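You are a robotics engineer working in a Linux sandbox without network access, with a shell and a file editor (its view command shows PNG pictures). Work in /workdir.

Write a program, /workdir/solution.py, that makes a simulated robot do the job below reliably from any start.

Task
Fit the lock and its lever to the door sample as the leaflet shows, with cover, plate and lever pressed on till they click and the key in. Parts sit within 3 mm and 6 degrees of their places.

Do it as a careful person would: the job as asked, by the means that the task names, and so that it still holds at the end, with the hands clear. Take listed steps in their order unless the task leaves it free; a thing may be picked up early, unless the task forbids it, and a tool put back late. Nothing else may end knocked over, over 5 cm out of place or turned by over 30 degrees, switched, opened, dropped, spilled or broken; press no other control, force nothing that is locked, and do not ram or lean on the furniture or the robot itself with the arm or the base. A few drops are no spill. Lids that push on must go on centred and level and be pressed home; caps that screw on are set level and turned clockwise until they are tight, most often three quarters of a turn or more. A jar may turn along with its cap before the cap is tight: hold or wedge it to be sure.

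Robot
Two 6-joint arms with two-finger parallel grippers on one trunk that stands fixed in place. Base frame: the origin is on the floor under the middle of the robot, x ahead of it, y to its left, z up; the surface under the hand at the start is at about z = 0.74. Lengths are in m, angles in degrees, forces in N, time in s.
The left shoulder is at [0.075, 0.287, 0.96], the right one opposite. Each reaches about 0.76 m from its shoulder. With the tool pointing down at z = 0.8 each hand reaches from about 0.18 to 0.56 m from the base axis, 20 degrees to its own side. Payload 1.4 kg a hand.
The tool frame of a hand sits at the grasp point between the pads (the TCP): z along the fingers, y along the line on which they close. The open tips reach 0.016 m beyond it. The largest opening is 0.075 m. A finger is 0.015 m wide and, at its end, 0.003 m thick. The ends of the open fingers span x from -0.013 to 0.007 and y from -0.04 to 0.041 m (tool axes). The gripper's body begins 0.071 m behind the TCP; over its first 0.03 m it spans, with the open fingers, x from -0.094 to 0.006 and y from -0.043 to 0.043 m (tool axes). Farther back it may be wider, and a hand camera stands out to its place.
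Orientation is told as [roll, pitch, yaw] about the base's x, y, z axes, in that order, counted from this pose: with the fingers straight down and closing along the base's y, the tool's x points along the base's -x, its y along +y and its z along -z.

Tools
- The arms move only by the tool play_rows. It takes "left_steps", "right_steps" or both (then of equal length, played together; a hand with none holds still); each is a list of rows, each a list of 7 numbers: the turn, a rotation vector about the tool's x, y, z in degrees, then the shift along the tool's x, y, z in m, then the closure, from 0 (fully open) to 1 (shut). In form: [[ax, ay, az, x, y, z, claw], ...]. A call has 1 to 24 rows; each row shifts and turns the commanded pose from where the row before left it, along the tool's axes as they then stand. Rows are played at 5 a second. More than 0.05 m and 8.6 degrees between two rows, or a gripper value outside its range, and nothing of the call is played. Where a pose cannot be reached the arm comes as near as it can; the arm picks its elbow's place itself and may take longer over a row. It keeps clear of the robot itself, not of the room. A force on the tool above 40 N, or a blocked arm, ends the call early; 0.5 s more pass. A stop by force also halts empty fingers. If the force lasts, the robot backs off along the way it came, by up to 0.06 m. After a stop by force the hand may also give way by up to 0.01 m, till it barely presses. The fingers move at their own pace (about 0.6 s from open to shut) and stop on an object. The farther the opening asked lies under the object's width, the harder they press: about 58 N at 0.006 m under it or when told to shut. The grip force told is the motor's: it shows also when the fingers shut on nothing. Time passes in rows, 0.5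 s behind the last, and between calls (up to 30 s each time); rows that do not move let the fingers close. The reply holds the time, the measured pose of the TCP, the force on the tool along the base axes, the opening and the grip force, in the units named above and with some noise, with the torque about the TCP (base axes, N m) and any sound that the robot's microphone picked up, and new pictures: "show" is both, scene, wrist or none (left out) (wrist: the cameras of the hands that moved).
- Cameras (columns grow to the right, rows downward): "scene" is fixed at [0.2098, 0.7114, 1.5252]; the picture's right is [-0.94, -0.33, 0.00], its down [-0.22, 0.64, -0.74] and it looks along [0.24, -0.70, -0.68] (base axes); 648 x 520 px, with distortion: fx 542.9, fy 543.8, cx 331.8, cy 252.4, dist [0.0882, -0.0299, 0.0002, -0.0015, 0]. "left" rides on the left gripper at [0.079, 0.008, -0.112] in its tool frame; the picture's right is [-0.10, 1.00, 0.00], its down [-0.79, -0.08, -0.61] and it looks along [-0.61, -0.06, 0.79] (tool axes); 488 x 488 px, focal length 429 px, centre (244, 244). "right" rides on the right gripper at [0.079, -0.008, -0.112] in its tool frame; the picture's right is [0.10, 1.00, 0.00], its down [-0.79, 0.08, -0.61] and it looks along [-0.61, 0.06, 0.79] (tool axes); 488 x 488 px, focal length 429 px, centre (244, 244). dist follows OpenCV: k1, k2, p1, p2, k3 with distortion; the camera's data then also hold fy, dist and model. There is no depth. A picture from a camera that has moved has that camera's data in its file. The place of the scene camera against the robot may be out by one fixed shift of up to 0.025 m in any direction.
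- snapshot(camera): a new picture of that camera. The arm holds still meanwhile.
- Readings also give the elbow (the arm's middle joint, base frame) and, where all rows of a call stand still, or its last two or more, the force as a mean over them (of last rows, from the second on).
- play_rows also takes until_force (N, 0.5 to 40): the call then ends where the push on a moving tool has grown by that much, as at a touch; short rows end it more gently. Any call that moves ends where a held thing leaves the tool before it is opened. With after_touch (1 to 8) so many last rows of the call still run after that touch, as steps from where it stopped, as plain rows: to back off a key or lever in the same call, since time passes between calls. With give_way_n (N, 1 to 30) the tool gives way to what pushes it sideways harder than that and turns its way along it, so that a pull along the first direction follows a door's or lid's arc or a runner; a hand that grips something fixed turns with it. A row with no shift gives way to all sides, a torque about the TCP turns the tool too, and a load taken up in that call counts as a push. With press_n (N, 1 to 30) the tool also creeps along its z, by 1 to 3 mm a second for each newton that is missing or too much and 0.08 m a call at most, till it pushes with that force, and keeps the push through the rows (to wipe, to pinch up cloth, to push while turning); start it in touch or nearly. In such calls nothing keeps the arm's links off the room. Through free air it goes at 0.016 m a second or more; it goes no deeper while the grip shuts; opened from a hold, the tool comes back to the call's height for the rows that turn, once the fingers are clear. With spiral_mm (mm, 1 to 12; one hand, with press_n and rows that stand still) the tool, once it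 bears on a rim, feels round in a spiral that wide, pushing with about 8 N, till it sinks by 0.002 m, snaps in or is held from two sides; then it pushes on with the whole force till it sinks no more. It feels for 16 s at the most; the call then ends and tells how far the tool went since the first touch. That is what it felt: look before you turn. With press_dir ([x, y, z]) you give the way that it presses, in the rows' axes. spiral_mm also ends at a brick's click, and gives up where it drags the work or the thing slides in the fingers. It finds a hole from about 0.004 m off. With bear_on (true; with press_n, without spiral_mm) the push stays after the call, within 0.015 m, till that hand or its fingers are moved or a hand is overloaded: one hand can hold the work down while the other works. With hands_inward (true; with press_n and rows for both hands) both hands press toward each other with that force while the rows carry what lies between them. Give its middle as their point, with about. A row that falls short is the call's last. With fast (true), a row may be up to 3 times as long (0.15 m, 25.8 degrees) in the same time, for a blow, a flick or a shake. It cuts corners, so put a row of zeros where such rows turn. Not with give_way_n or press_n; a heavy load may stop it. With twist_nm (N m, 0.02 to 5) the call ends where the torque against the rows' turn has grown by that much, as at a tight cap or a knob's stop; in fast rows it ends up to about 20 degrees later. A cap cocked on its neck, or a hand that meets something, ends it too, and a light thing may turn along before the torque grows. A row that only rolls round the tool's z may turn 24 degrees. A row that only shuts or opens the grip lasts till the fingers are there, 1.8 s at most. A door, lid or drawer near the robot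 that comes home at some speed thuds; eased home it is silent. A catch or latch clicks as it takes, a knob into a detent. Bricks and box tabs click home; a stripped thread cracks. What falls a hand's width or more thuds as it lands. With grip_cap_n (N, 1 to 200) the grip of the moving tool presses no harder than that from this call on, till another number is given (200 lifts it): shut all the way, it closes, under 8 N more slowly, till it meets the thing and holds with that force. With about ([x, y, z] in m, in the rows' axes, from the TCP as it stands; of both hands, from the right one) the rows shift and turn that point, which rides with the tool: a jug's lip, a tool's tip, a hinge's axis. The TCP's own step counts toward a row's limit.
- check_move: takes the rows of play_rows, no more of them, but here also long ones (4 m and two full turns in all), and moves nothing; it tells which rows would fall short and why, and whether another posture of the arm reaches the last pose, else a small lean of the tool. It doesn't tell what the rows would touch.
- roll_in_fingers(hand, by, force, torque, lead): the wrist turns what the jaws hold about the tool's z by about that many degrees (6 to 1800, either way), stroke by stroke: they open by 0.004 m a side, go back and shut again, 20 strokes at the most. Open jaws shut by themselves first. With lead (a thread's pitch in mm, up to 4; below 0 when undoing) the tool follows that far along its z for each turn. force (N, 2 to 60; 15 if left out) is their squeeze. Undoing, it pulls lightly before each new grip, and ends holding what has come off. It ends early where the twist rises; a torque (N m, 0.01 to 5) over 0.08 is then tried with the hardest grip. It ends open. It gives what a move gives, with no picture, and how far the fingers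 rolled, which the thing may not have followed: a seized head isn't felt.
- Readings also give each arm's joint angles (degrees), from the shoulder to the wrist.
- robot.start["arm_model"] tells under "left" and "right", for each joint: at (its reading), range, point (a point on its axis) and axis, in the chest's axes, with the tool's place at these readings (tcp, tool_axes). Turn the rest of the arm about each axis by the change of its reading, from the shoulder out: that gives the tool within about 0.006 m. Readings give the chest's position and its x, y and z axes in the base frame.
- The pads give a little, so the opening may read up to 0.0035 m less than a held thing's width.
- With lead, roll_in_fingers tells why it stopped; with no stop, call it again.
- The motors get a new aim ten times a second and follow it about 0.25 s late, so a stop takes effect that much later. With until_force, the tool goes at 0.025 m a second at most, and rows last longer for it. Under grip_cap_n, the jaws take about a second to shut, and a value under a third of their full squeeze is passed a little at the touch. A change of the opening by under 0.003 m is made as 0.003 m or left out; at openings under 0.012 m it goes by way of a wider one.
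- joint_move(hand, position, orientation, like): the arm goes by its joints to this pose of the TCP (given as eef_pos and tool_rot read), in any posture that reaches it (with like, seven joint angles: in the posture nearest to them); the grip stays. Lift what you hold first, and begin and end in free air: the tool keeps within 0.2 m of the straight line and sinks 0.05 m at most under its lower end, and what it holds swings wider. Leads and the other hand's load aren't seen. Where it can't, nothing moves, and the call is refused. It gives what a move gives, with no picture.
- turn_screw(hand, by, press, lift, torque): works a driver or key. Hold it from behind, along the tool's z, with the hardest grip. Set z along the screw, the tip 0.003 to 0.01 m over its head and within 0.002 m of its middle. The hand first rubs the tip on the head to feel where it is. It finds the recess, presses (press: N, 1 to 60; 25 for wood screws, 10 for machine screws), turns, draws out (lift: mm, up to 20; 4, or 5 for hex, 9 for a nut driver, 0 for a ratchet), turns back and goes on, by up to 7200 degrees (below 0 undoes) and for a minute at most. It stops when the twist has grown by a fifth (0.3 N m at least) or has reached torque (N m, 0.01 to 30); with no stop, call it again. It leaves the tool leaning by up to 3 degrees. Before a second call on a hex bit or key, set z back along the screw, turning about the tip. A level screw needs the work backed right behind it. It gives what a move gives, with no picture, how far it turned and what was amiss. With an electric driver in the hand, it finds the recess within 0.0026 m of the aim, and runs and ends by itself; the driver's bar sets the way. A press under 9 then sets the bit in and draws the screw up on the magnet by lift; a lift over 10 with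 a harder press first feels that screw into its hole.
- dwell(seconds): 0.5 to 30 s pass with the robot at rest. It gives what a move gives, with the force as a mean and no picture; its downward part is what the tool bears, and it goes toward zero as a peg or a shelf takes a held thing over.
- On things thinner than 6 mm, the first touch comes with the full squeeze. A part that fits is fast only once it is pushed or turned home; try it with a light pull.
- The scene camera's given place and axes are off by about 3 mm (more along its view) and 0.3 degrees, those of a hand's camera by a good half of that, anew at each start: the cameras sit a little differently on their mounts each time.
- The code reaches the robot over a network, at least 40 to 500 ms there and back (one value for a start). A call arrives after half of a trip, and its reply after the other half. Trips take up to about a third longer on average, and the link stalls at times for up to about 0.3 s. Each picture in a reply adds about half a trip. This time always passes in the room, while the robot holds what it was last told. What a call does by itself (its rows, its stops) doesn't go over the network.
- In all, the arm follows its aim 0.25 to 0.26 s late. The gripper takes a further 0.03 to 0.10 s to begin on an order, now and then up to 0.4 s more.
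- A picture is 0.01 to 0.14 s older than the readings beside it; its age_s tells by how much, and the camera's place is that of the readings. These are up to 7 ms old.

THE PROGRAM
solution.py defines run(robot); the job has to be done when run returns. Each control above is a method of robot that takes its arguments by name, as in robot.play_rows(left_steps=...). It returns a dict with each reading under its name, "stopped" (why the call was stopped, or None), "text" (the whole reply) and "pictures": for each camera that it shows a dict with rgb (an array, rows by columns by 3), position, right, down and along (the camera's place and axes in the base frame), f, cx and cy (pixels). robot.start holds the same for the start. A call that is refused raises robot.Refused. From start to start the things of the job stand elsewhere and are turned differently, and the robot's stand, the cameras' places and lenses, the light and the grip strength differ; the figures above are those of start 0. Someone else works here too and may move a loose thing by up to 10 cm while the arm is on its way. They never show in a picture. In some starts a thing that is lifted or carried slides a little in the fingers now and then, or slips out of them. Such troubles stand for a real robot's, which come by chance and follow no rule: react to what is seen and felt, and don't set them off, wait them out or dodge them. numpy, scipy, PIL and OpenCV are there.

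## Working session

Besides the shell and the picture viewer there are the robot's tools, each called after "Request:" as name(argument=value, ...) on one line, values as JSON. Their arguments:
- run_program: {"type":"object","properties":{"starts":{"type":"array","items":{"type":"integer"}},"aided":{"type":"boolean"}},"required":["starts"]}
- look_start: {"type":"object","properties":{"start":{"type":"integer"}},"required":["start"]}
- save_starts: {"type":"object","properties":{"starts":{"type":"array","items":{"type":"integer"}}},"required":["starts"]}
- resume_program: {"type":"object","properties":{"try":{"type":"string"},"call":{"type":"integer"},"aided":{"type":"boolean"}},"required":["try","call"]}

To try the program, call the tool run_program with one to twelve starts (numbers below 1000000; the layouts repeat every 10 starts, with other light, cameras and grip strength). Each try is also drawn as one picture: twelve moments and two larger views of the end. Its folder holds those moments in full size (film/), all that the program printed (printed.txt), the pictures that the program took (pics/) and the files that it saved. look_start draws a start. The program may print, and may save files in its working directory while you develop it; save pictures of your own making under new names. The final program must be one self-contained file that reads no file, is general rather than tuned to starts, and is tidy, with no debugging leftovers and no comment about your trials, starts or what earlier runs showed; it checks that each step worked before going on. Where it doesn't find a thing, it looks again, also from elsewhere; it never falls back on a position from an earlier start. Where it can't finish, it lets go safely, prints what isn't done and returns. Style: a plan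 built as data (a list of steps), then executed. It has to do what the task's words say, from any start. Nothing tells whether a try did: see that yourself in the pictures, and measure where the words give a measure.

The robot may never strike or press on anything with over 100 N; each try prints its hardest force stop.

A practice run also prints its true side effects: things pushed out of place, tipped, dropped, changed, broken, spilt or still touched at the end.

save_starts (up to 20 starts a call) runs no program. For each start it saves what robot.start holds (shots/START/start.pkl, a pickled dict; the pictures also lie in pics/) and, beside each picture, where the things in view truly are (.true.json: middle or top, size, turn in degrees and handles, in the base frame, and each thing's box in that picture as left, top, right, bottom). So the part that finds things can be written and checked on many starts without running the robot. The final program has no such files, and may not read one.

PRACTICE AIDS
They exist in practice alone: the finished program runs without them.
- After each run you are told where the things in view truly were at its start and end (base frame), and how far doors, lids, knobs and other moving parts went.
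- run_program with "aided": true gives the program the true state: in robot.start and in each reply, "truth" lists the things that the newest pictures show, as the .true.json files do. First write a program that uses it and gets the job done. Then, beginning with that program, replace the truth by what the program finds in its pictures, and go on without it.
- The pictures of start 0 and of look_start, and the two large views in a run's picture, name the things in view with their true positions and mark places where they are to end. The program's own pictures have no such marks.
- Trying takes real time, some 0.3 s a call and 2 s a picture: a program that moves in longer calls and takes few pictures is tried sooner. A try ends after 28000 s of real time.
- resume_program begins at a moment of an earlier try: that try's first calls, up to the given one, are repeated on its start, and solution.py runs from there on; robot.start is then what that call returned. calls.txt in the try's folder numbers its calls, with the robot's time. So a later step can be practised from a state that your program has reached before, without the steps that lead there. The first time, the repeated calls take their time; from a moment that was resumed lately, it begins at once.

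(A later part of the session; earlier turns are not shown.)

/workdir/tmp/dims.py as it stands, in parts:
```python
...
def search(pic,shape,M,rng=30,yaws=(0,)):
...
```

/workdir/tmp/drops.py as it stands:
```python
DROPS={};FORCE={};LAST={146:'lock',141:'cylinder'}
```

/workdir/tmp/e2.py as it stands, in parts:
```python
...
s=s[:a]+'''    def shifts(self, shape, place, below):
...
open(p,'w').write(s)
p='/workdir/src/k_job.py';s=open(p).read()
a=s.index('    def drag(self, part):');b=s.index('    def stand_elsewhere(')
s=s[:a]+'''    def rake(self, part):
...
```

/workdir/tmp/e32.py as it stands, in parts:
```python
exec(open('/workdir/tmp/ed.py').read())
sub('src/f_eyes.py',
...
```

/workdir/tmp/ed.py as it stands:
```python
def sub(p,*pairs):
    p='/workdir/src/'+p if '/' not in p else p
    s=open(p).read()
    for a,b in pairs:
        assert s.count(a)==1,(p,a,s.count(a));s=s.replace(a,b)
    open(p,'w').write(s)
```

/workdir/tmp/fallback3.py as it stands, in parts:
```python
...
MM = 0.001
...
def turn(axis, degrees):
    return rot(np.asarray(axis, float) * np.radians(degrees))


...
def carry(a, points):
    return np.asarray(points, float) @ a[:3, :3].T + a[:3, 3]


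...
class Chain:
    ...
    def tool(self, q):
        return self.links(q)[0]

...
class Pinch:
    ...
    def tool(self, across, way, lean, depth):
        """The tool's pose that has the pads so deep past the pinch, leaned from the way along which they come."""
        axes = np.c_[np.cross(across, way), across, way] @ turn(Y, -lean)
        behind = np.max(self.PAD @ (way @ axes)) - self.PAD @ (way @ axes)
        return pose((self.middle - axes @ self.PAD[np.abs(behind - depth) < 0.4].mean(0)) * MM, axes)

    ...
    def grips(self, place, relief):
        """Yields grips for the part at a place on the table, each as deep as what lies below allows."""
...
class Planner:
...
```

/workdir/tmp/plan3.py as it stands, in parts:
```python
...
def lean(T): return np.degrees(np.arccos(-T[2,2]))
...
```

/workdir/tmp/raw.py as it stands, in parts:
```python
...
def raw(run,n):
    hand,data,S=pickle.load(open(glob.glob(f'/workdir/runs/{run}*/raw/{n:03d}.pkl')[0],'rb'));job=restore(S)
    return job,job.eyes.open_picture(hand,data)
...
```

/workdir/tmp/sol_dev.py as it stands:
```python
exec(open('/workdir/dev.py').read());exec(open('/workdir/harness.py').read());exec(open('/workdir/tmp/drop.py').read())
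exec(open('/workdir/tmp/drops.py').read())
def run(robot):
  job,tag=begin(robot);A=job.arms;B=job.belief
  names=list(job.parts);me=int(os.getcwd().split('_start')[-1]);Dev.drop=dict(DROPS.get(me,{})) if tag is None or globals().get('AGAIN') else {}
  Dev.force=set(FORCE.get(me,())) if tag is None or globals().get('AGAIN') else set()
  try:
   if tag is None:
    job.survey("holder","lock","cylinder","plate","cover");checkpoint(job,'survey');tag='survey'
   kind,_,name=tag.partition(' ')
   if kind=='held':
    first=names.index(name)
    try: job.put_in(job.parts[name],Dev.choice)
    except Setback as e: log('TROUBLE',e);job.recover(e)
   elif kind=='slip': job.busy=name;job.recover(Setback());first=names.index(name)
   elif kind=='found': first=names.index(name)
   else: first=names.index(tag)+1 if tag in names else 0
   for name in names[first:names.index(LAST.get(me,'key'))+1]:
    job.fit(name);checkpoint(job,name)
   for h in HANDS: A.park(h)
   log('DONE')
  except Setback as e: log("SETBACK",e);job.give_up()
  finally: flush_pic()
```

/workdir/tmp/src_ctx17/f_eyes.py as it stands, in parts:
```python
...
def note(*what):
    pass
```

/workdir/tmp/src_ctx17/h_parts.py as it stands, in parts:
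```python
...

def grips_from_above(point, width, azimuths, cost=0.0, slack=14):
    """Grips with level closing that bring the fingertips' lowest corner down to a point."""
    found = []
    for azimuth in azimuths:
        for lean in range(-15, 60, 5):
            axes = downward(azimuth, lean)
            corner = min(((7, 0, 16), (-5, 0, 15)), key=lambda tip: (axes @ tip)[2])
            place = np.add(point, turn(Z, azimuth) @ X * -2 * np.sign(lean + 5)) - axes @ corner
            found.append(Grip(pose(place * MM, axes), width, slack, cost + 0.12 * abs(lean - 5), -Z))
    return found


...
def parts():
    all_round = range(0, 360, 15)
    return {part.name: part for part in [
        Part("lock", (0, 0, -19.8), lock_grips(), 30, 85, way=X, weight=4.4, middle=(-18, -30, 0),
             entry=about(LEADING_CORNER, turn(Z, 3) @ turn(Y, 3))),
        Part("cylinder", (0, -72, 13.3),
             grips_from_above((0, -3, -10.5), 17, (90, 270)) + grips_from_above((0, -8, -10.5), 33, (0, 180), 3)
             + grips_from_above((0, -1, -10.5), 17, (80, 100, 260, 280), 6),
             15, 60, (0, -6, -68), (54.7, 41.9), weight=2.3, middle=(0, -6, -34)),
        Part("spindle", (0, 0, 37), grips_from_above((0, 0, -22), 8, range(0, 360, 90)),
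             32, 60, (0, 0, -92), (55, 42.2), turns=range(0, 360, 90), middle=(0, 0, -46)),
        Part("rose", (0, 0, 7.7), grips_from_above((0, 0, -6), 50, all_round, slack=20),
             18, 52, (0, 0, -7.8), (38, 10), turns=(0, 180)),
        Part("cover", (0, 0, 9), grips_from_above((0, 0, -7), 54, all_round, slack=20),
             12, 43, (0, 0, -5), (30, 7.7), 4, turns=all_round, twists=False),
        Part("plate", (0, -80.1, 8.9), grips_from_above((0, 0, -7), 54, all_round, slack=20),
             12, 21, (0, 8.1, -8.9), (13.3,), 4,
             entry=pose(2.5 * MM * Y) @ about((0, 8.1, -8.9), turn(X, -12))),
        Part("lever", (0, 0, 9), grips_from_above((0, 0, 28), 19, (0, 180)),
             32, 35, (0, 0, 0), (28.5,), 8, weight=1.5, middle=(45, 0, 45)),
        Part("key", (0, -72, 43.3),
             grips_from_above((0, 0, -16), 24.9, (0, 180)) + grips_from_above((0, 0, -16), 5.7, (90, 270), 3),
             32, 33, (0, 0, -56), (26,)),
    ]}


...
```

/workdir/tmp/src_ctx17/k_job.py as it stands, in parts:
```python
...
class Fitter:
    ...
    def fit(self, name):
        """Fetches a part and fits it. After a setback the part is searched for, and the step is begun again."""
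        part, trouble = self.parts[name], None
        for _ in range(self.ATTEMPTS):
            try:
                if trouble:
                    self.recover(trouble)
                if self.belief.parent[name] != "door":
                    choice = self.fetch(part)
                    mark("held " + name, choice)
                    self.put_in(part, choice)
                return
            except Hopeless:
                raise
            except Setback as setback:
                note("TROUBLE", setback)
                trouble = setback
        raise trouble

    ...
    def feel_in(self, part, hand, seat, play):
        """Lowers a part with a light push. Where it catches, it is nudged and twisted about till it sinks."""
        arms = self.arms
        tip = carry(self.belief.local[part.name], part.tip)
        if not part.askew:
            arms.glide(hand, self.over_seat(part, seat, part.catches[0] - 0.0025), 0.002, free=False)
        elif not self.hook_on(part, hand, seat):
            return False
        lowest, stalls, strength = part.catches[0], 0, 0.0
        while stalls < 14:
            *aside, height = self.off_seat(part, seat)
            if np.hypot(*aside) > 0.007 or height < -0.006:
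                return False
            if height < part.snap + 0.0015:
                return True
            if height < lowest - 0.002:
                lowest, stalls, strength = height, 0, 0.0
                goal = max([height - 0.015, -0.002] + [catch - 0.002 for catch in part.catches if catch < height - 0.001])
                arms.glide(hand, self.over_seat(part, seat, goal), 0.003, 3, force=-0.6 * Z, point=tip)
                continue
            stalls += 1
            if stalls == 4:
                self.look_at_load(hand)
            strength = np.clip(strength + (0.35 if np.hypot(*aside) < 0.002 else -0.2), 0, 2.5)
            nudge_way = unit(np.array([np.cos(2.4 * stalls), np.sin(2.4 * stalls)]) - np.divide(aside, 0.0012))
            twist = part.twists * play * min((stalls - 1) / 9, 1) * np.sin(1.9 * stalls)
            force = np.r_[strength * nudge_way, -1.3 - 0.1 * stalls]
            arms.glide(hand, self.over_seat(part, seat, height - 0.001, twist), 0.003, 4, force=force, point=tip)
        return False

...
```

View /workdir/runs/081_start152/film.png

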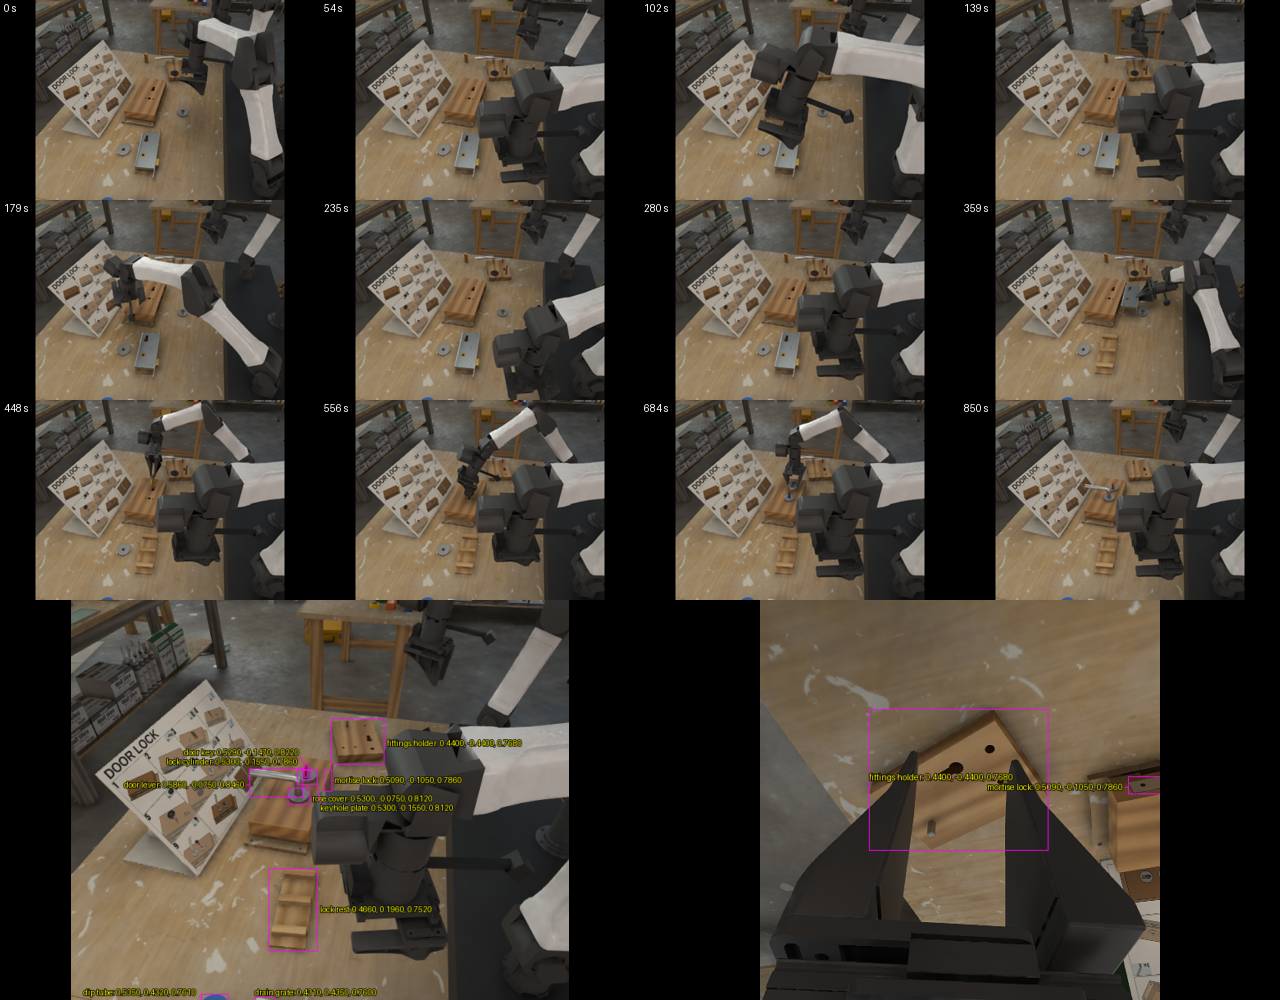

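```bash
cd /workdir; cat > tmp/e1.py <<'EOF'
exec(open('tmp/ed.py').read())
sub('src/k_job.py',
('''                note("TROUBLE", setback)
''','''                note("TROUBLE", setback)
                print("Setback: %s." % setback)
'''))
EOF
python tmp/e1.py; echo "DROPS={};FORCE={};LAST={}" > tmp/drops.py; cp tmp/sol_dev.py solution.py; cat tmp/sum.sh
```

```text
#!/bin/bash
for d in /workdir/runs/$1_start*; do echo "== $(basename $d) $(grep -E 'CHECKPOINT' $d/log.txt | grep -v -e held -e found | awk '{printf "%s:%d ", substr($4,1,3), $1}')"; grep -E "TROUBLE|SETBACK|LOOKALIKE|INSIST|AGAIN|DROP|blocked|DONE|HUNT|RAKE|excess [1-9]" $d/log.txt | sed 's/  */ /g; s/; the commanded.*//; s/play_rows {} //' | cut -c1-${3:-170} | head -${2:-12}; done
```

Request:
run_program(starts=[162,163,164,165,166,167,168,169,170,171,172,182])

```text
start 162: the program ran to its end; ended at 666 s after 327 calls; force stops 0; side effects: none; picture: runs/082_start162/film.png
truly, at the start (base frame, m): mortise lock middle [0.456, 0.195, 0.771], turned -84.0 degrees; lock cylinder middle [0.672, -0.51, 0.774], turned 144.0 degrees; square spindle middle [0.379, -0.382, 0.791], turned -72.0 degrees; handle rose middle [0.45, -0.374, 0.769], turned -72.0 degrees; door key middle [0.421, -0.51, 0.772], turned -72.0 degrees; rose cover middle [0.571, 0.201, 0.745], turned -119.0 degrees; keyhole plate middle [0.354, -0.073, 0.744], turned 92.0 degrees; door lever middle [0.532, -0.473, 0.798], turned -72.0 degrees; lock rest middle [0.466, 0.196, 0.752], turned -84.0 degrees; fittings holder middle [0.44, -0.44, 0.768], turned -72.0 degrees
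truly, at the end (base frame, m): mortise lock middle [0.509, -0.105, 0.786], turned -90.0 degrees; lock cylinder middle [0.529, -0.155, 0.786], turned -90.0 degrees; square spindle middle [0.53, -0.075, 0.798], turned -90.0 degrees; handle rose middle [0.53, -0.075, 0.806], turned -90.0 degrees; door key middle [0.529, -0.147, 0.822], turned -90.0 degrees; rose cover middle [0.53, -0.075, 0.812], turned -147.0 degrees; keyhole plate middle [0.53, -0.155, 0.812], turned -90.0 degrees; door lever middle [0.586, -0.076, 0.846], turned -91.0 degrees; drain grate middle [0.431, 0.435, 0.76], turned -90.0 degrees; grate rest middle [0.431, 0.435, 0.749], turned -90.0 degrees; fittings holder middle [0.44, -0.44, 0.768], turned -72.0 degrees; drain frame middle [0.435, 0.565, 0.76], turned -90.0 degrees; lock rest middle [0.466, 0.196, 0.752], turned -84.0 degrees; dip tube middle [0.535, 0.432, 0.761], turned -90.0 degrees; trap cup middle [0.542, 0.515, 0.772], turned -90.0 degrees

start 163: the program ran to its end; ended at 581 s after 323 calls; force stops 0; side effects: none; picture: runs/082_start163/film.png
truly, at the start (base frame, m): mortise lock middle [0.61, 0.215, 0.771], turned -94.0 degrees; lock cylinder middle [0.596, -0.238, 0.774], turned -128.0 degrees; square spindle middle [0.437, -0.283, 0.791], turned -88.0 degrees; handle rose middle [0.507, -0.295, 0.769], turned -88.0 degrees; door key middle [0.441, -0.418, 0.772], turned -88.0 degrees; rose cover middle [0.458, 0.278, 0.745], turned 146.0 degrees; keyhole plate middle [0.344, -0.101, 0.744], turned -118.0 degrees; door lever middle [0.558, -0.414, 0.798], turned -88.0 degrees; fittings holder middle [0.479, -0.356, 0.768], turned -88.0 degrees
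truly, at the end (base frame, m): mortise lock middle [0.509, -0.055, 0.786], turned -90.0 degrees; lock cylinder middle [0.53, -0.105, 0.786], turned -90.0 degrees; square spindle middle [0.53, -0.025, 0.798], turned -90.0 degrees; door key middle [0.53, -0.098, 0.822], turned -90.0 degrees; rose cover middle [0.53, -0.025, 0.812], turned 71.0 degrees; keyhole plate middle [0.53, -0.105, 0.812], turned -91.0 degrees; door lever middle [0.586, -0.025, 0.846], turned -90.0 degrees; fittings holder middle [0.479, -0.356, 0.768], turned -88.0 degrees; dip tube middle [0.535, 0.482, 0.761], turned -90.0 degrees; drain frame middle [0.435, 0.615, 0.76], turned -90.0 degrees; trap cup middle [0.542, 0.565, 0.772], turned -90.0 degrees

start 164: the program ran to its end; ended at 593 s after 364 calls; force stops 0; side effects: none; picture: runs/082_start164/film.png
truly, at the start (base frame, m): mortise lock middle [0.532, 0.235, 0.771], turned -80.0 degrees; lock cylinder middle [0.661, -0.349, 0.774], turned -145.0 degrees; square spindle middle [0.398, -0.302, 0.791], turned -100.0 degrees; handle rose middle [0.464, -0.329, 0.769], turned -100.0 degrees; door key middle [0.375, -0.436, 0.772], turned -100.0 degrees; rose cover middle [0.4, 0.372, 0.745], turned -54.0 degrees; keyhole plate middle [0.396, 0.229, 0.744], turned -138.0 degrees; door lever middle [0.49, -0.455, 0.798], turned -100.0 degrees; fittings holder middle [0.425, -0.383, 0.768], turned -100.0 degrees; lock rest middle [0.542, 0.236, 0.752], turned -80.0 degrees
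truly, at the end (base frame, m): mortise lock middle [0.56, -0.055, 0.786], turned -90.0 degrees; lock cylinder middle [0.58, -0.105, 0.786], turned -90.0 degrees; door key middle [0.581, -0.097, 0.822], turned -90.0 degrees; rose cover middle [0.58, -0.025, 0.812], turned -161.0 degrees; keyhole plate middle [0.58, -0.105, 0.812], turned -90.0 degrees; door lever middle [0.636, -0.025, 0.846], turned -90.0 degrees; fittings holder middle [0.425, -0.383, 0.768], turned -100.0 degrees; drain grate middle [0.481, 0.485, 0.76], turned -90.0 degrees; grate rest middle [0.481, 0.485, 0.749], turned -90.0 degrees; lock rest middle [0.545, 0.237, 0.752], turned -80.0 degrees; drain frame middle [0.485, 0.615, 0.76], turned -90.0 degrees; dip tube middle [0.585, 0.482, 0.761], turned -90.0 degrees

start 165: the program ran to its end; ended at 534 s after 307 calls; force stops 0; side effects: none; picture: runs/082_start165/film.png
truly, at the start (base frame, m): mortise lock middle [0.653, 0.222, 0.771], turned -105.0 degrees; lock cylinder middle [0.393, -0.405, 0.774], turned 8.0 degrees; square spindle middle [0.496, -0.378, 0.791], turned -69.0 degrees; handle rose middle [0.567, -0.366, 0.769], turned -69.0 degrees; door key middle [0.545, -0.504, 0.772], turned -69.0 degrees; rose cover middle [0.465, 0.17, 0.745], turned -71.0 degrees; keyhole plate middle [0.365, 0.09, 0.744], turned -72.0 degrees; door lever middle [0.654, -0.461, 0.798], turned -69.0 degrees; fittings holder middle [0.561, -0.433, 0.768], turned -69.0 degrees
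truly, at the end (base frame, m): mortise lock middle [0.509, -0.055, 0.786], turned -90.0 degrees; lock cylinder middle [0.53, -0.106, 0.786], turned -90.0 degrees; square spindle middle [0.53, -0.025, 0.798], turned -90.0 degrees; door key middle [0.53, -0.097, 0.822], turned -90.0 degrees; rose cover middle [0.53, -0.025, 0.812], turned -102.0 degrees; keyhole plate middle [0.53, -0.105, 0.812], turned -90.0 degrees; door lever middle [0.586, -0.025, 0.846], turned -90.0 degrees; fittings holder middle [0.561, -0.433, 0.768], turned -69.0 degrees

start 166: the program ran to its end; ended at 519 s after 307 calls; force stops 0; side effects: none; picture: runs/082_start166/film.png
truly, at the start (base frame, m): mortise lock middle [0.589, 0.288, 0.771], turned -108.0 degrees; lock cylinder middle [0.559, -0.255, 0.774], turned 136.0 degrees; square spindle middle [0.29, -0.372, 0.791], turned -62.0 degrees; handle rose middle [0.359, -0.352, 0.769], turned -62.0 degrees; door key middle [0.354, -0.491, 0.772], turned -62.0 degrees; rose cover middle [0.39, 0.169, 0.745], turned -144.0 degrees; keyhole plate middle [0.293, -0.012, 0.744], turned -53.0 degrees; door lever middle [0.457, -0.436, 0.798], turned -62.0 degrees; fittings holder middle [0.361, -0.419, 0.768], turned -62.0 degrees
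truly, at the end (base frame, m): mortise lock middle [0.51, -0.055, 0.786], turned -90.0 degrees; lock cylinder middle [0.53, -0.105, 0.786], turned -90.0 degrees; square spindle middle [0.53, -0.025, 0.798], turned 0.0 degrees; door key middle [0.53, -0.097, 0.822], turned -90.0 degrees; rose cover middle [0.53, -0.025, 0.812], turned 173.0 degrees; keyhole plate middle [0.53, -0.105, 0.812], turned -90.0 degrees; door lever middle [0.586, -0.025, 0.846], turned -90.0 degrees; fittings holder middle [0.361, -0.419, 0.768], turned -62.0 degrees; drain grate middle [0.431, 0.485, 0.76], turned -90.0 degrees; grate rest middle [0.431, 0.485, 0.749], turned -90.0 degrees

start 167: the program ran to its end; ended at 522 s after 294 calls; force stops 0; side effects: none; picture: runs/082_start167/film.png
truly, at the start (base frame, m): mortise lock middle [0.597, 0.229, 0.771], turned -115.0 degrees; lock cylinder middle [0.347, -0.343, 0.774], turned -41.0 degrees; square spindle middle [0.46, -0.303, 0.791], turned -93.0 degrees; handle rose middle [0.529, -0.322, 0.769], turned -93.0 degrees; door key middle [0.453, -0.438, 0.772], turned -93.0 degrees; rose cover middle [0.411, -0.081, 0.745], turned 86.0 degrees; keyhole plate middle [0.449, 0.173, 0.744], turned -23.0 degrees; door lever middle [0.57, -0.444, 0.798], turned -93.0 degrees; fittings holder middle [0.496, -0.38, 0.768], turned -93.0 degrees; lock rest middle [0.605, 0.225, 0.752], turned -115.0 degrees; drain grate middle [0.431, 0.435, 0.76], turned -90.0 degrees
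truly, at the end (base frame, m): mortise lock middle [0.509, -0.105, 0.786], turned -90.0 degrees; lock cylinder middle [0.53, -0.156, 0.786], turned -90.0 degrees; square spindle middle [0.53, -0.075, 0.798], turned -90.0 degrees; handle rose middle [0.53, -0.075, 0.806], turned -90.0 degrees; door key middle [0.53, -0.148, 0.822], turned -90.0 degrees; rose cover middle [0.53, -0.075, 0.812], turned 86.0 degrees; keyhole plate middle [0.53, -0.155, 0.812], turned -90.0 degrees; door lever middle [0.586, -0.075, 0.846], turned -90.0 degrees; drain grate middle [0.431, 0.435, 0.76], turned -90.0 degrees; grate rest middle [0.431, 0.435, 0.749], turned -90.0 degrees; fittings holder middle [0.496, -0.38, 0.768], turned -93.0 degrees; drain frame middle [0.435, 0.565, 0.76], turned -90.0 degrees; dip tube middle [0.535, 0.432, 0.761], turned -90.0 degrees; trap cup middle [0.542, 0.515, 0.772], turned -90.0 degrees

start 168: the program ran to its end; ended at 575 s after 339 calls; force stops 0; side effects: none; picture: runs/082_start168/film.png
truly, at the start (base frame, m): mortise lock middle [0.615, 0.307, 0.771], turned -64.0 degrees; lock cylinder middle [0.403, -0.001, 0.774], turned -40.0 degrees; square spindle middle [0.406, -0.216, 0.791], turned -98.0 degrees; handle rose middle [0.473, -0.24, 0.769], turned -98.0 degrees; door key middle [0.387, -0.349, 0.772], turned -98.0 degrees; rose cover middle [0.469, 0.435, 0.745], turned 52.0 degrees; keyhole plate middle [0.403, 0.069, 0.744], turned -110.0 degrees; door lever middle [0.503, -0.366, 0.798], turned -98.0 degrees; fittings holder middle [0.435, -0.296, 0.768], turned -98.0 degrees; lock rest middle [0.624, 0.311, 0.752], turned -64.0 degrees
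truly, at the end (base frame, m): mortise lock middle [0.559, -0.005, 0.786], turned -90.0 degrees; lock cylinder middle [0.58, -0.055, 0.786], turned -89.0 degrees; door key middle [0.579, -0.047, 0.822], turned -89.0 degrees; rose cover middle [0.58, 0.025, 0.812], turned -21.0 degrees; keyhole plate middle [0.58, -0.055, 0.812], turned -89.0 degrees; door lever middle [0.636, 0.025, 0.846], turned -90.0 degrees; fittings holder middle [0.435, -0.296, 0.768], turned -98.0 degrees; drain grate middle [0.481, 0.535, 0.76], turned -90.0 degrees; grate rest middle [0.481, 0.535, 0.749], turned -90.0 degrees

start 169: the program ran to its end; ended at 579 s after 305 calls; force stops 0; side effects: none; picture: runs/082_start169/film.png
truly, at the start (base frame, m): mortise lock middle [0.617, 0.296, 0.771], turned -73.0 degrees; lock cylinder middle [0.466, -0.273, 0.774], turned 47.0 degrees; square spindle middle [0.42, -0.342, 0.791], turned -94.0 degrees; handle rose middle [0.489, -0.362, 0.769], turned -94.0 degrees; door key middle [0.411, -0.476, 0.772], turned -94.0 degrees; rose cover middle [0.346, 0.144, 0.745], turned -120.0 degrees; keyhole plate middle [0.362, 0.005, 0.744], turned -51.0 degrees; door lever middle [0.527, -0.485, 0.798], turned -94.0 degrees; fittings holder middle [0.455, -0.419, 0.768], turned -94.0 degrees
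truly, at the end (base frame, m): mortise lock middle [0.509, -0.055, 0.786], turned -90.0 degrees; lock cylinder middle [0.529, -0.106, 0.786], turned -90.0 degrees; square spindle middle [0.53, -0.025, 0.798], turned -90.0 degrees; door key middle [0.529, -0.098, 0.822], turned -90.0 degrees; rose cover middle [0.53, -0.025, 0.812], turned -166.0 degrees; keyhole plate middle [0.53, -0.105, 0.812], turned -90.0 degrees; door lever middle [0.586, -0.025, 0.846], turned -90.0 degrees; fittings holder middle [0.455, -0.42, 0.768], turned -94.0 degrees; drain grate middle [0.431, 0.485, 0.76], turned -90.0 degrees; grate rest middle [0.431, 0.485, 0.749], turned -90.0 degrees; dip tube middle [0.535, 0.482, 0.761], turned -90.0 degrees

start 170: the program ran to its end; ended at 605 s after 319 calls; force stops 0; side effects: none; picture: runs/082_start170/film.png
truly, at the start (base frame, m): mortise lock middle [0.563, 0.301, 0.771], turned -96.0 degrees; lock cylinder middle [0.272, -0.304, 0.774], turned 177.0 degrees; square spindle middle [0.561, -0.26, 0.791], turned -92.0 degrees; handle rose middle [0.631, -0.277, 0.769], turned -92.0 degrees; door key middle [0.558, -0.395, 0.772], turned -92.0 degrees; rose cover middle [0.426, 0.176, 0.745], turned -34.0 degrees; door lever middle [0.674, -0.398, 0.798], turned -92.0 degrees; drain grate middle [0.431, 0.485, 0.76], turned -90.0 degrees; grate rest middle [0.431, 0.485, 0.749], turned -90.0 degrees; drain frame middle [0.435, 0.615, 0.76], turned -90.0 degrees; dip tube middle [0.535, 0.482, 0.761], turned -90.0 degrees; trap cup middle [0.542, 0.565, 0.772], turned -90.0 degrees; lock rest middle [0.573, 0.3, 0.752], turned -96.0 degrees; lip seal middle [0.425, 0.737, 0.746], turned -90.0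 degrees; hair sieve middle [0.542, 0.647, 0.746], turned -90.0 degrees
truly, at the end (base frame, m): mortise lock middle [0.509, -0.055, 0.786], turned -90.0 degrees; lock cylinder middle [0.53, -0.105, 0.786], turned -90.0 degrees; rose cover middle [0.53, -0.025, 0.812], turned -84.0 degrees; keyhole plate middle [0.53, -0.105, 0.812], turned -90.0 degrees; door lever middle [0.586, -0.025, 0.846], turned -90.0 degrees; drain grate middle [0.431, 0.485, 0.76], turned -90.0 degrees; grate rest middle [0.431, 0.485, 0.749], turned -90.0 degrees; dip tube middle [0.535, 0.482, 0.761], turned -90.0 degrees; drain frame middle [0.435, 0.615, 0.76], turned -90.0 degrees; lock rest middle [0.576, 0.3, 0.752], turned -96.0 degrees

start 171: the program ran to its end; ended at 597 s after 324 calls; force stops 0; side effects: none; picture: runs/082_start171/film.png
truly, at the start (base frame, m): mortise lock middle [0.623, 0.281, 0.771], turned -62.0 degrees; lock cylinder middle [0.251, -0.301, 0.774], turned -180.0 degrees; square spindle middle [0.43, -0.368, 0.791], turned -65.0 degrees; handle rose middle [0.5, -0.352, 0.769], turned -65.0 degrees; door key middle [0.487, -0.49, 0.772], turned -65.0 degrees; rose cover middle [0.338, -0.006, 0.745], turned 15.0 degrees; keyhole plate middle [0.376, 0.243, 0.744], turned 157.0 degrees; door lever middle [0.593, -0.441, 0.798], turned -65.0 degrees; fittings holder middle [0.498, -0.419, 0.768], turned -65.0 degrees
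truly, at the end (base frame, m): mortise lock middle [0.509, -0.055, 0.786], turned -90.0 degrees; lock cylinder middle [0.53, -0.106, 0.786], turned -90.0 degrees; square spindle middle [0.53, -0.025, 0.798], turned -90.0 degrees; door key middle [0.529, -0.097, 0.822], turned -90.0 degrees; rose cover middle [0.53, -0.025, 0.812], turned -17.0 degrees; keyhole plate middle [0.53, -0.105, 0.812], turned -90.0 degrees; door lever middle [0.586, -0.025, 0.846], turned -90.0 degrees; drain grate middle [0.431, 0.485, 0.76], turned -90.0 degrees; grate rest middle [0.431, 0.485, 0.749], turned -90.0 degrees; fittings holder middle [0.498, -0.419, 0.768], turned -65.0 degrees; dip tube middle [0.535, 0.482, 0.761], turned -90.0 degrees; drain frame middle [0.435, 0.615, 0.76], turned -90.0 degrees

start 172: the program ran to its end; ended at 690 s after 353 calls; force stops 0; side effects: none; picture: runs/082_start172/film.png
truly, at the start (base frame, m): mortise lock middle [0.456, 0.195, 0.771], turned -84.0 degrees; lock cylinder middle [0.672, -0.51, 0.774], turned 144.0 degrees; square spindle middle [0.379, -0.382, 0.791], turned -72.0 degrees; handle rose middle [0.45, -0.374, 0.769], turned -72.0 degrees; door key middle [0.421, -0.51, 0.772], turned -72.0 degrees; keyhole plate middle [0.354, -0.073, 0.744], turned 92.0 degrees; door lever middle [0.532, -0.473, 0.798], turned -72.0 degrees; fittings holder middle [0.44, -0.44, 0.768], turned -72.0 degrees; lock rest middle [0.466, 0.196, 0.752], turned -84.0 degrees
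truly, at the end (base frame, m): mortise lock middle [0.509, -0.105, 0.786], turned -90.0 degrees; lock cylinder middle [0.53, -0.155, 0.786], turned -90.0 degrees; square spindle middle [0.53, -0.075, 0.798], turned -90.0 degrees; door key middle [0.53, -0.147, 0.822], turned -90.0 degrees; rose cover middle [0.53, -0.075, 0.812], turned -148.0 degrees; keyhole plate middle [0.53, -0.155, 0.812], turned -90.0 degrees; door lever middle [0.586, -0.076, 0.846], turned -91.0 degrees; fittings holder middle [0.44, -0.44, 0.768], turned -72.0 degrees; lock rest middle [0.466, 0.196, 0.752], turned -84.0 degrees; dip tube middle [0.535, 0.432, 0.761], turned -90.0 degrees; trap cup middle [0.542, 0.515, 0.772], turned -90.0 degrees
Setback: the fingers did not close on the cylinder.

start 182: the program ran to its end; ended at 813 s after 454 calls; force stops 0; side effects: none; picture: runs/082_start182/film.png
truly, at the start (base frame, m): mortise lock middle [0.456, 0.195, 0.771], turned -84.0 degrees; lock cylinder middle [0.672, -0.509, 0.774], turned 144.0 degrees; square spindle middle [0.379, -0.381, 0.791], turned -72.0 degrees; handle rose middle [0.45, -0.374, 0.769], turned -72.0 degrees; door key middle [0.421, -0.51, 0.772], turned -72.0 degrees; rose cover middle [0.57, 0.202, 0.745], turned -119.0 degrees; keyhole plate middle [0.354, -0.072, 0.744], turned 92.0 degrees; door lever middle [0.532, -0.473, 0.798], turned -72.0 degrees; lock rest middle [0.466, 0.196, 0.752], turned -84.0 degrees; fittings holder middle [0.44, -0.44, 0.768], turned -72.0 degrees
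truly, at the end (base frame, m): mortise lock middle [0.508, -0.105, 0.786], turned -89.0 degrees; lock cylinder middle [0.529, -0.155, 0.786], turned -90.0 degrees; square spindle middle [0.529, -0.075, 0.798], turned -90.0 degrees; handle rose middle [0.53, -0.075, 0.806], turned -90.0 degrees; door key middle [0.53, -0.147, 0.822], turned -90.0 degrees; rose cover middle [0.53, -0.075, 0.812], turned -119.0 degrees; keyhole plate middle [0.53, -0.155, 0.812], turned -90.0 degrees; door lever middle [0.586, -0.076, 0.846], turned -91.0 degrees; drain grate middle [0.431, 0.435, 0.76], turned -90.0 degrees; grate rest middle [0.431, 0.435, 0.749], turned -90.0 degrees; fittings holder middle [0.44, -0.44, 0.768], turned -72.0 degrees; drain frame middle [0.435, 0.565, 0.76], turned -90.0 degrees; lock rest middle [0.466, 0.196, 0.752], turned -84.0 degrees; dip tube middle [0.535, 0.432, 0.761], turned -90.0 degrees; trap cup middle [0.542, 0.515, 0.772], turned -90.0 degrees
Setback: the fingers did not close on the cylinder.
Setback: the cover is not where it was.
Setback: the plate slipped out of the fingers.
```

```bash
cd /workdir; bash tmp/sum.sh 082 8 170; for s in 172 182; do grep -n -B14 -m1 "did not close" runs/082_start$s/log.txt | cut -c1-170; done
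```

```text
== 082_start162 sur:128 loc:200 cyl:265 spi:324 ros:377 cov:454 pla:527 lev:599 key:661 
666.0 DONE
== 082_start163 sur:88 loc:156 cyl:223 spi:277 ros:327 cov:396 pla:460 lev:520 key:575 
580.5 DONE
== 082_start164 sur:78 loc:137 cyl:190 spi:271 ros:313 cov:388 pla:451 lev:530 key:587 
232.9 AGAIN
379.8 CALL 223 F [-10.0, 7.1, 7.4] heard: snap | stopped in row 11 (left hand): the arm was blocked
592.5 DONE
== 082_start165 sur:62 loc:132 cyl:187 spi:238 ros:288 cov:350 pla:414 lev:480 key:529 
534.2 DONE
== 082_start166 sur:73 loc:136 cyl:197 spi:246 ros:298 cov:348 pla:394 lev:459 key:514 
263.3 excess 1.2086112472348898
478.6 excess 1.1487027585973344
518.9 DONE
== 082_start167 sur:67 loc:139 cyl:198 spi:247 ros:293 cov:346 pla:407 lev:465 key:517 
521.7 DONE
== 082_start168 sur:72 loc:175 cyl:238 spi:289 ros:337 cov:401 pla:463 lev:520 key:568 
574.8 DONE
== 082_start169 sur:84 loc:158 cyl:226 spi:279 ros:331 cov:386 pla:445 lev:517 key:574 
579.4 DONE
== 082_start170 sur:74 loc:147 cyl:213 spi:263 ros:318 cov:382 pla:447 lev:522 key:599 
604.4 DONE
== 082_start171 sur:66 loc:136 cyl:199 spi:250 ros:297 cov:347 pla:463 lev:533 key:592 
597.4 DONE
== 082_start172 sur:138 loc:212 cyl:312 spi:381 ros:431 cov:504 pla:574 lev:635 key:685 
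242.2 TROUBLE the fingers did not close on the cylinder
690.0 DONE
== 082_start182 sur:124 loc:189 cyl:279 spi:430 ros:476 cov:548 pla:704 lev:761 key:809 
221.1 TROUBLE the fingers did not close on the cylinder
344.8 AGAIN
390.2 AGAIN
491.1 TROUBLE the cover is not where it was
573.4 TROUBLE the plate slipped out of the fingers
616.1 HUNT plate [353.8 -67.1 5.1] [-0. 0. 10.] merit 187 q 0.78 clear 3 afloat 1.1 proof 1.0 None
813.4 DONE
62-210.4   corner [75.5  0.2  0. ] [-0.1 -0.1 -0. ]
63-212.3 CALL 74 dwell {'seconds': 0.5} F [1.1, -0.2, 0.1] 
64-212.3 CHECKPOINT 74 lock
65-221.5 TAKE cylinder right 18.067863074579705 [ 0.   8.2 -5.7] 0.017
66-226.6   pic 21 r cylinder 0.48/101 s3 [ 3.   3.3 -1.9 -0.2  0.2  0.6]
67-229.5   pic 22 r cylinder 0.60/79 s7 [ 0.9  3.9 -1.2 -0.2  0.4  0.3]
68-233.9   settle [-3.8  0.  -2.8] [-0.2  0.   0. ]
69-235.0   settle [ 0.5 -0.3 -0.3] [-0.   0.1  0.3]
70-235.0   pic 23 r cylinder 0.62/97 s9 [-1.2  2.5 -1.1  0.1 -0.1 -0.1]
71-235.0   settle [ 0.9 -1.8 -2.1] [-0.   0.2  0.4]
72-236.8   settle [ 0.5 -1.5  0.8] [0.2 0.3 0.1]
73-238.0   settle [ 3.7 -0.9  0.8] [ 0.1 -0.1 -0.4]
74-239.1   settle [-0.   0.6 -0.2] [0.1 0.2 0.1]
75-240.7 closed 9.5 17.0 [-0.   0.  -0.2  0.1  0.2  0.1]
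76:242.2 TROUBLE the fingers did not close on the cylinder
63-203.7   pic 22 r cylinder 0.70/106 s9 [-1.7  3.8 -1.8 -0.2  0.6  1.7]
64-205.7   pic 23 r cylinder 0.75/79 s8 [-1.   3.9 -1.9 -0.3  0.4  0.2]
65-208.9   settle [-2.1  0.1 -2.5] [ 0.1  0.4 -0.1]
66-209.9   settle [-0.1  0.3 -0.4] [-0.   0.3 -0. ]
67-209.9   pic 24 r cylinder 0.73/95 s3 [-0.6  2.  -0.9  0.  -0.   0.1]
68-209.9   settle [ 0.6 -0.3 -1.6] [ 0.   0.2 -0. ]
69-211.2   settle [-0.9  1.3  1.3] [-0.3 -0.5 -0. ]
70-212.3   settle [ 2.3 -0.2  0.7] [ 0.1  0.4 -0.2]
71-213.3   settle [ 1.4 -0.3  1.2] [ 0.2 -0.   0.1]
72-214.3   settle [ 2.1 -0.3  1.2] [0.2 0.1 0.1]
73-215.3   settle [1.3 0.7 0.4] [-0.2  0.1 -0.1]
74-216.3   settle [ 2.5 -0.5  0.4] [ 0.   0.3 -0.2]
75-217.3   settle [-1.8 -0.1 -0.3] [ 0.1 -0.2  0.3]
76-219.7 closed 9.2 17.0 [-2.4 -0.  -1.   0.1 -0.3  0. ]
77:221.1 TROUBLE the fingers did not close on the cylinder
```

```bash
cd /workdir; grep -E "short|tip |corner" runs/082_start182/log.txt | tail -6 | cut -c1-120; awk '$1>300 && $1<432' runs/082_start182/log.txt | grep -v "CALL" | cut -c1-110 | awk 'NR%2==0' | head -60; grep -h "short" runs/082_*/log.txt | awk '{printf "%s ", $3}'
```

```text
167.3   corner [39.4  0.6  1.1] [-0.6  0.1  0.4]
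168.9   corner [55.  1.  0.] [-0.3  0.5  0.1]
175.6   corner [54.1 -0.4 -1. ] [-0.2  0.7  0.3]
183.4   tip [ 0.4 -1.9 -1.8]
186.4   short 0.5214556296523343
188.2   corner [74.9  0.2  0.4] [-0.2 -0.1 -0. ]
302.3   pic 38 r spindle 0.91/65 s1 [-0.5 -0.   0.3 -0.1 -0.1 -0.1]
304.2   settle [-1.1 -0.3  1.3] [ 0.  -0.3  0.3]
304.2   pic 39 r spindle 0.92/65 s1 [-0.1  0.   0.1 -0.1 -0.3 -0.1]
305.8   settle [-1.4 -0.6 -0.5] [ 0.1 -0.2  0. ]
305.8   pic 40 r spindle 0.92/65 s1 [-0.2 -0.   0.2 -0.  -0.2 -0. ]
308.1   off [-0.3 -0.1 52.5] [ 0.   0.1 -0. ]
312.3   off [-2.8 -0.4 21.4] [-0.2  0.5  0. ]
316.1   off [-1.8  0.   3.6] [0.  0.1 0.1]
319.0   off [-1.6  0.1  3.9] [ 0.   0.2 -0.2]
320.4   pic 41 r door 0.69/125/0.69 s2 [-0.6 -0.1  0.3 -0.1  0.  -0. ]
323.6   off [-1.8  0.2  2.6] [0.  0.2 0.7]
326.5   off [-1.7 -0.3  2.5] [-0.   0.1  0.1]
327.9   pic 42 r door 0.69/121/0.68 s1 [-0.5 -0.2 -0.2 -0.1  0.1 -0. ]
331.2   off [-1.6  0.3  2.6] [0.1 0.1 0.3]
334.1   off [-1.3 -0.5  2.5] [-0.4 -0.   1.6]
337.2   off [-2.4  0.6  2.6] [ 0.1  0.3 -2.2]
340.0   off [-2.7  0.   2.2] [-0.5  0.   3.2]
343.0   off [-0.8 -1.8  2.9] [-0.4 -0.1 -1.6]
351.7   pic 43 r door 0.79/83/0.63 s2 [-0.9  0.6 -0.7 -0.1  0.2  0.1]
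351.7   settle [-1.1 -1.5 -4.3] [ 0.1  0.3 -0.3]
353.2   pic 44 r door 0.78/86/0.64 s2 [ 0.1 -0.1  0.2  0.  -0.2  0. ]
353.2   settle [-1.7 -0.4 -2.7] [-0.  -0.1  0.1]
354.8   pic 45 r door 0.77/87/0.65 s2 [-0.2 -0.1 -0.1  0.  -0.1  0. ]
354.8   settle [-0.9 -0.3 -1.5] [-0.1 -0.2  0.2]
358.6   off [-5.7 -2.3 46.1] [-0.4  1.4 -0. ]
362.4   off [-2.2 -0.5 23.1] [-0.3  0.5  0.2]
366.3   off [-1.8 -0.1  3.5] [-0.1  0.2  0.1]
369.1   off [-1.4  0.1  3.4] [-0.1  0.2  0.1]
371.9   off [-1.1 -0.4  3.4] [-0.1  0.1 -0.3]
373.8   off [-2.7  4.3  2.9] [0.5 0.1 2.4]
377.0   off [ 0.  -0.6  3.6] [ 0.1  0.2 -2.4]
380.1   off [-1.8  0.3  2.7] [-0.2  0.1  2.5]
383.5   off [-1.7  0.   2.8] [-0.5  0.2  0.7]
386.9   off [ 0.  -1.1  3.5] [ 0.2  0.  -3.7]
390.2 AGAIN
397.1   pic 47 r spindle 0.91/67 s3 [-1.8 -0.1 -1.5  0.2 -2.1  0. ]
398.6   settle [1.2 1.4 0.5] [ 0.  -0.3 -0.1]
398.6   pic 48 r spindle 0.90/67 s1 [-0.4 -0.1  0.1  0.  -0.4 -0.2]
400.1   settle [ 0.7  1.5 -1.3] [ 0.1  0.2 -0.1]
400.1   pic 49 r spindle 0.90/67 s0 [-0.1 -0.   0.  -0.  -0.1 -0.1]
401.6   settle [-0.1  1.2  1.1] [-0.   0.   0.1]
404.8   off [-0.2 -0.9 44. ] [ 0.  -0.1  0.3]
407.6   off [-0.2 -1.2 43.8] [-0.  -0.1  0.2]
410.5   off [-2.2  0.7 35.8] [ 0.2  0.6 -0.8]
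414.9   off [-2.4 -0.2  2.8] [0.1 0.2 0.1]
417.7   off [-1.9 -0.1  2.2] [0.1 0.1 0.1]
420.6   off [-2.3  0.9  2.7] [ 0.2  0.3 -0.6]
422.6   off [-1.7 -1.   1.1] [ 0.1 -0.   2.8]
428.8   pic 51 r door 0.74/119/0.67 s2 [ 0.3 -0.6 -0.5 -0.  -0.  -0.2]
428.8   off [-0.   0.4 -1. ] [ 0.3 -0.1  0.1]
430.3 TAKE rose right 12.232529084212395 [ 4.8  1.3 -8.7] 0.05
0.513352624175345 -1.164616237438798 -0.1150121248807423 -1.1522647375863393 0.20419742736610402 -0.27425496048705256 -2.225233806804283 -0.7495427883101868 0.17744020222276724 -1.0715723432495605 0.3869036148029803 0.5214556296523343 
```

```bash
cd /workdir; cat > tmp/stall.py <<'EOF'
import glob,re
SN={'cylinder':0,'spindle':0,'rose':0,'cover':4,'plate':4,'lever':8,'key':0}
for f in sorted(glob.glob('runs/0[5-9]*_start*/log.txt')):
    part=None;seq=[]
    def flush(why):
        if part in SN and seq:
            near=[h for h in seq[:-1] if SN[part]+1.5<=h<SN[part]+4.5]
            if len(near)>=3: print(f[5:18],part,len(near),[round(h,1) for h in seq[-7:]],why)
    for l in open(f):
        w=l.split()
        if len(w)<2: continue
        if w[1]=='TAKE': flush('next');part=w[2];seq=[]
        elif w[1]=='off':
            m=re.search(r'\[(.*?)\]',l);seq.append(float(m.group(1).split()[2]))
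        elif w[1] in('AGAIN','TROUBLE','DONE'): flush(w[1]);seq=[]
EOF
python tmp/stall.py | tail -40
```

```text
051_start87/l cover 3 [8.4, 8.4, 1.3, 1.3, 2.8, 2.3, 0.9] next
058_start100/ spindle 6 [2.2, 2.1, 2.1, 1.5, 1.4, 1.4, 1.8] next
059_start107/ cover 3 [8.4, 8.1, 5.7, 1.8, 1.8, 2.3, 0.3] next
059_start113/ plate 3 [5.5, 0.7, 1.5, 1.0, 1.0, 0.7, 1.0] AGAIN
059_start113/ plate 3 [5.5, 0.7, 1.1, 1.0, 1.5, 1.7, 0.7] AGAIN
063_start123/ spindle 14 [2.0, 1.9, 2.5, 2.8, 2.5, 3.3, 2.7] AGAIN
074_start128/ cover 3 [8.5, 8.8, 8.4, 8.9, 7.4, 5.0, 0.1] next
074_start135/ spindle 8 [1.7, 2.0, 2.6, 2.2, 2.4, 1.4, -0.2] next
082_start164/ cover 3 [23.7, 8.7, 8.3, 7.5, 5.8, 2.6, 0.6] next
082_start172/ spindle 9 [1.9, 2.2, 2.0, 2.2, 2.0, 1.3, -0.5] next
082_start182/ spindle 18 [2.5, 2.4, 2.6, 2.6, 2.2, 3.2, 2.9] AGAIN
082_start182/ spindle 14 [3.6, 2.7, 2.9, 2.8, 2.7, 3.5, 2.7] AGAIN
082_start182/ spindle 5 [2.8, 2.1, 2.2, 2.2, 2.7, 1.1, -1.0] next
```

```bash
cd /workdir; cat > tmp/e1.py <<'EOF'
exec(open('tmp/ed.py').read())
sub('src/k_job.py',
('''            if height < part.snap + 0.0015:
''','''            if height < part.snap + (0.0045 if stalls > 2 and not part.snap else 0.0015):
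'''))
sub('src/h_parts.py',
('''def grips_from_above(point, width, azimuths, cost=0.0, slack=14):
    """Grips with level closing that bring the fingertips' lowest corner down to a point."""
''','''def grips_from_above(point, width, azimuths, cost=0.0, slack=14, ahead=0.0):
    """Grips with level closing that bring the fingertips' lowest corner down to a point, `ahead` of it per degree of lean."""
'''),
('''turn(Z, azimuth) @ X * -2 * np.sign(lean + 5)) - axes @ corner''','''turn(Z, azimuth) @ X * (ahead * lean - 2 * np.sign(lean + 5))) - axes @ corner'''),
('''             grips_from_above((0, -3, -10.5), 17, (90, 270)) + grips_from_above((0, -8, -10.5), 33, (0, 180), 3)
             + grips_from_above((0, -1, -10.5), 17, (80, 100, 260, 280), 6),
''','''             grips_from_above((0, -3, -10.5), 17, (90,), ahead=0.08) + grips_from_above((0, -3, -10.5), 17, (270,))
             + grips_from_above((0, -8, -10.5), 33, (0, 180), 3)
             + grips_from_above((0, -1, -10.5), 17, (80, 100, 260, 280), 6, ahead=0.04),
'''))
EOF
python tmp/e1.py; grep -h "TAKE cylinder" runs/0[6-8]*_start*2/log.txt | cut -c1-100 | tail; grep -h -A14 "TAKE cylinder" runs/0[6-8]*_start*2/log.txt | grep closed | cut -c1-80; cat > tmp/t1.py <<'EOF'
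exec(open('/workdir/tmp/raw.py').read())
for g in parts()['cylinder'].grips[:15:2]:
    print(np.round(g.tool[:3,2],2),np.round(carry(g.tool,np.array([[7,0,16],[-5,0,15]])*MM)/MM,1).tolist())
EOF
python tmp/t1.py
```

```text
215.0 TAKE cylinder right 18.112896882192704 [ 0.   8.2 -5.7] 0.017
239.7 TAKE cylinder right 22.87459994798185 [ 0.   8.2 -5.7] 0.017
279.0 TAKE cylinder right 21.615193604345905 [ 0.   8.2 -5.7] 0.017
193.1 TAKE cylinder right 20.595343076638073 [ 0.   8.2 -5.7] 0.017
209.3 TAKE cylinder right 19.429178445416255 [ 0.   8.2 -5.7] 0.017
221.5 TAKE cylinder right 18.067863074579705 [ 0.   8.2 -5.7] 0.017
249.6 TAKE cylinder right 22.70233145151001 [ 0.   8.2 -5.7] 0.017
198.8 TAKE cylinder right 18.09601199520474 [ 0.   8.2 -5.7] 0.017
228.1 TAKE cylinder right 22.336644820673833 [ 0.   8.2 -5.7] 0.017
231.1 closed 9.6 17.0 [-0.2 -0.   0.6  0.2 -0.1  0.2]
257.0 closed 16.299999999999997 17.0 [-0.2  0.   0.2  0.1  0.1  0.1]
293.9 closed 16.299999999999997 17.0 [ 0.8 -0.   0.6  0.2  0.   0. ]
208.3 closed 16.2 17.0 [-0.2 -0.  -0.5 -0.4 -0.  -0.1]
224.9 closed 16.2 17.0 [ 0.4 -0.  -0.1 -0.3  0.2 -0.3]
240.7 closed 9.5 17.0 [-0.   0.  -0.2  0.1  0.2  0.1]
268.1 closed 16.2 17.0 [-0.2 -0.   0.4  0.1  0.2  0.2]
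219.7 closed 9.2 17.0 [-2.4 -0.  -1.   0.1 -0.3  0. ]
242.0 closed 16.299999999999997 17.0 [ 0.6  0.   1.  -0.4 -0.1 -0.2]
[-0.   -0.26 -0.97] [[-0.0, -14.0, -8.4], [0.0, -2.2, -10.5]]
[-0.   -0.09 -1.  ] [[-0.0, -15.4, -10.5], [-0.0, -3.4, -10.5]]
[ 0.    0.09 -1.  ] [[-0.0, -4.6, -10.5], [0.0, 7.3, -8.5]]
[ 0.    0.26 -0.97] [[-0.0, -3.8, -10.5], [0.0, 7.5, -6.4]]
[ 0.    0.42 -0.91] [[-0.0, -3.0, -10.5], [0.0, 7.5, -4.5]]
[ 0.    0.57 -0.82] [[0.0, -2.2, -10.5], [0.0, 7.1, -2.8]]
[ 0.    0.71 -0.71] [[0.0, -1.4, -10.5], [0.0, 6.4, -1.3]]
[ 0.    0.82 -0.57] [[0.0, -0.6, -10.5], [0.0, 5.5, -0.1]]
```

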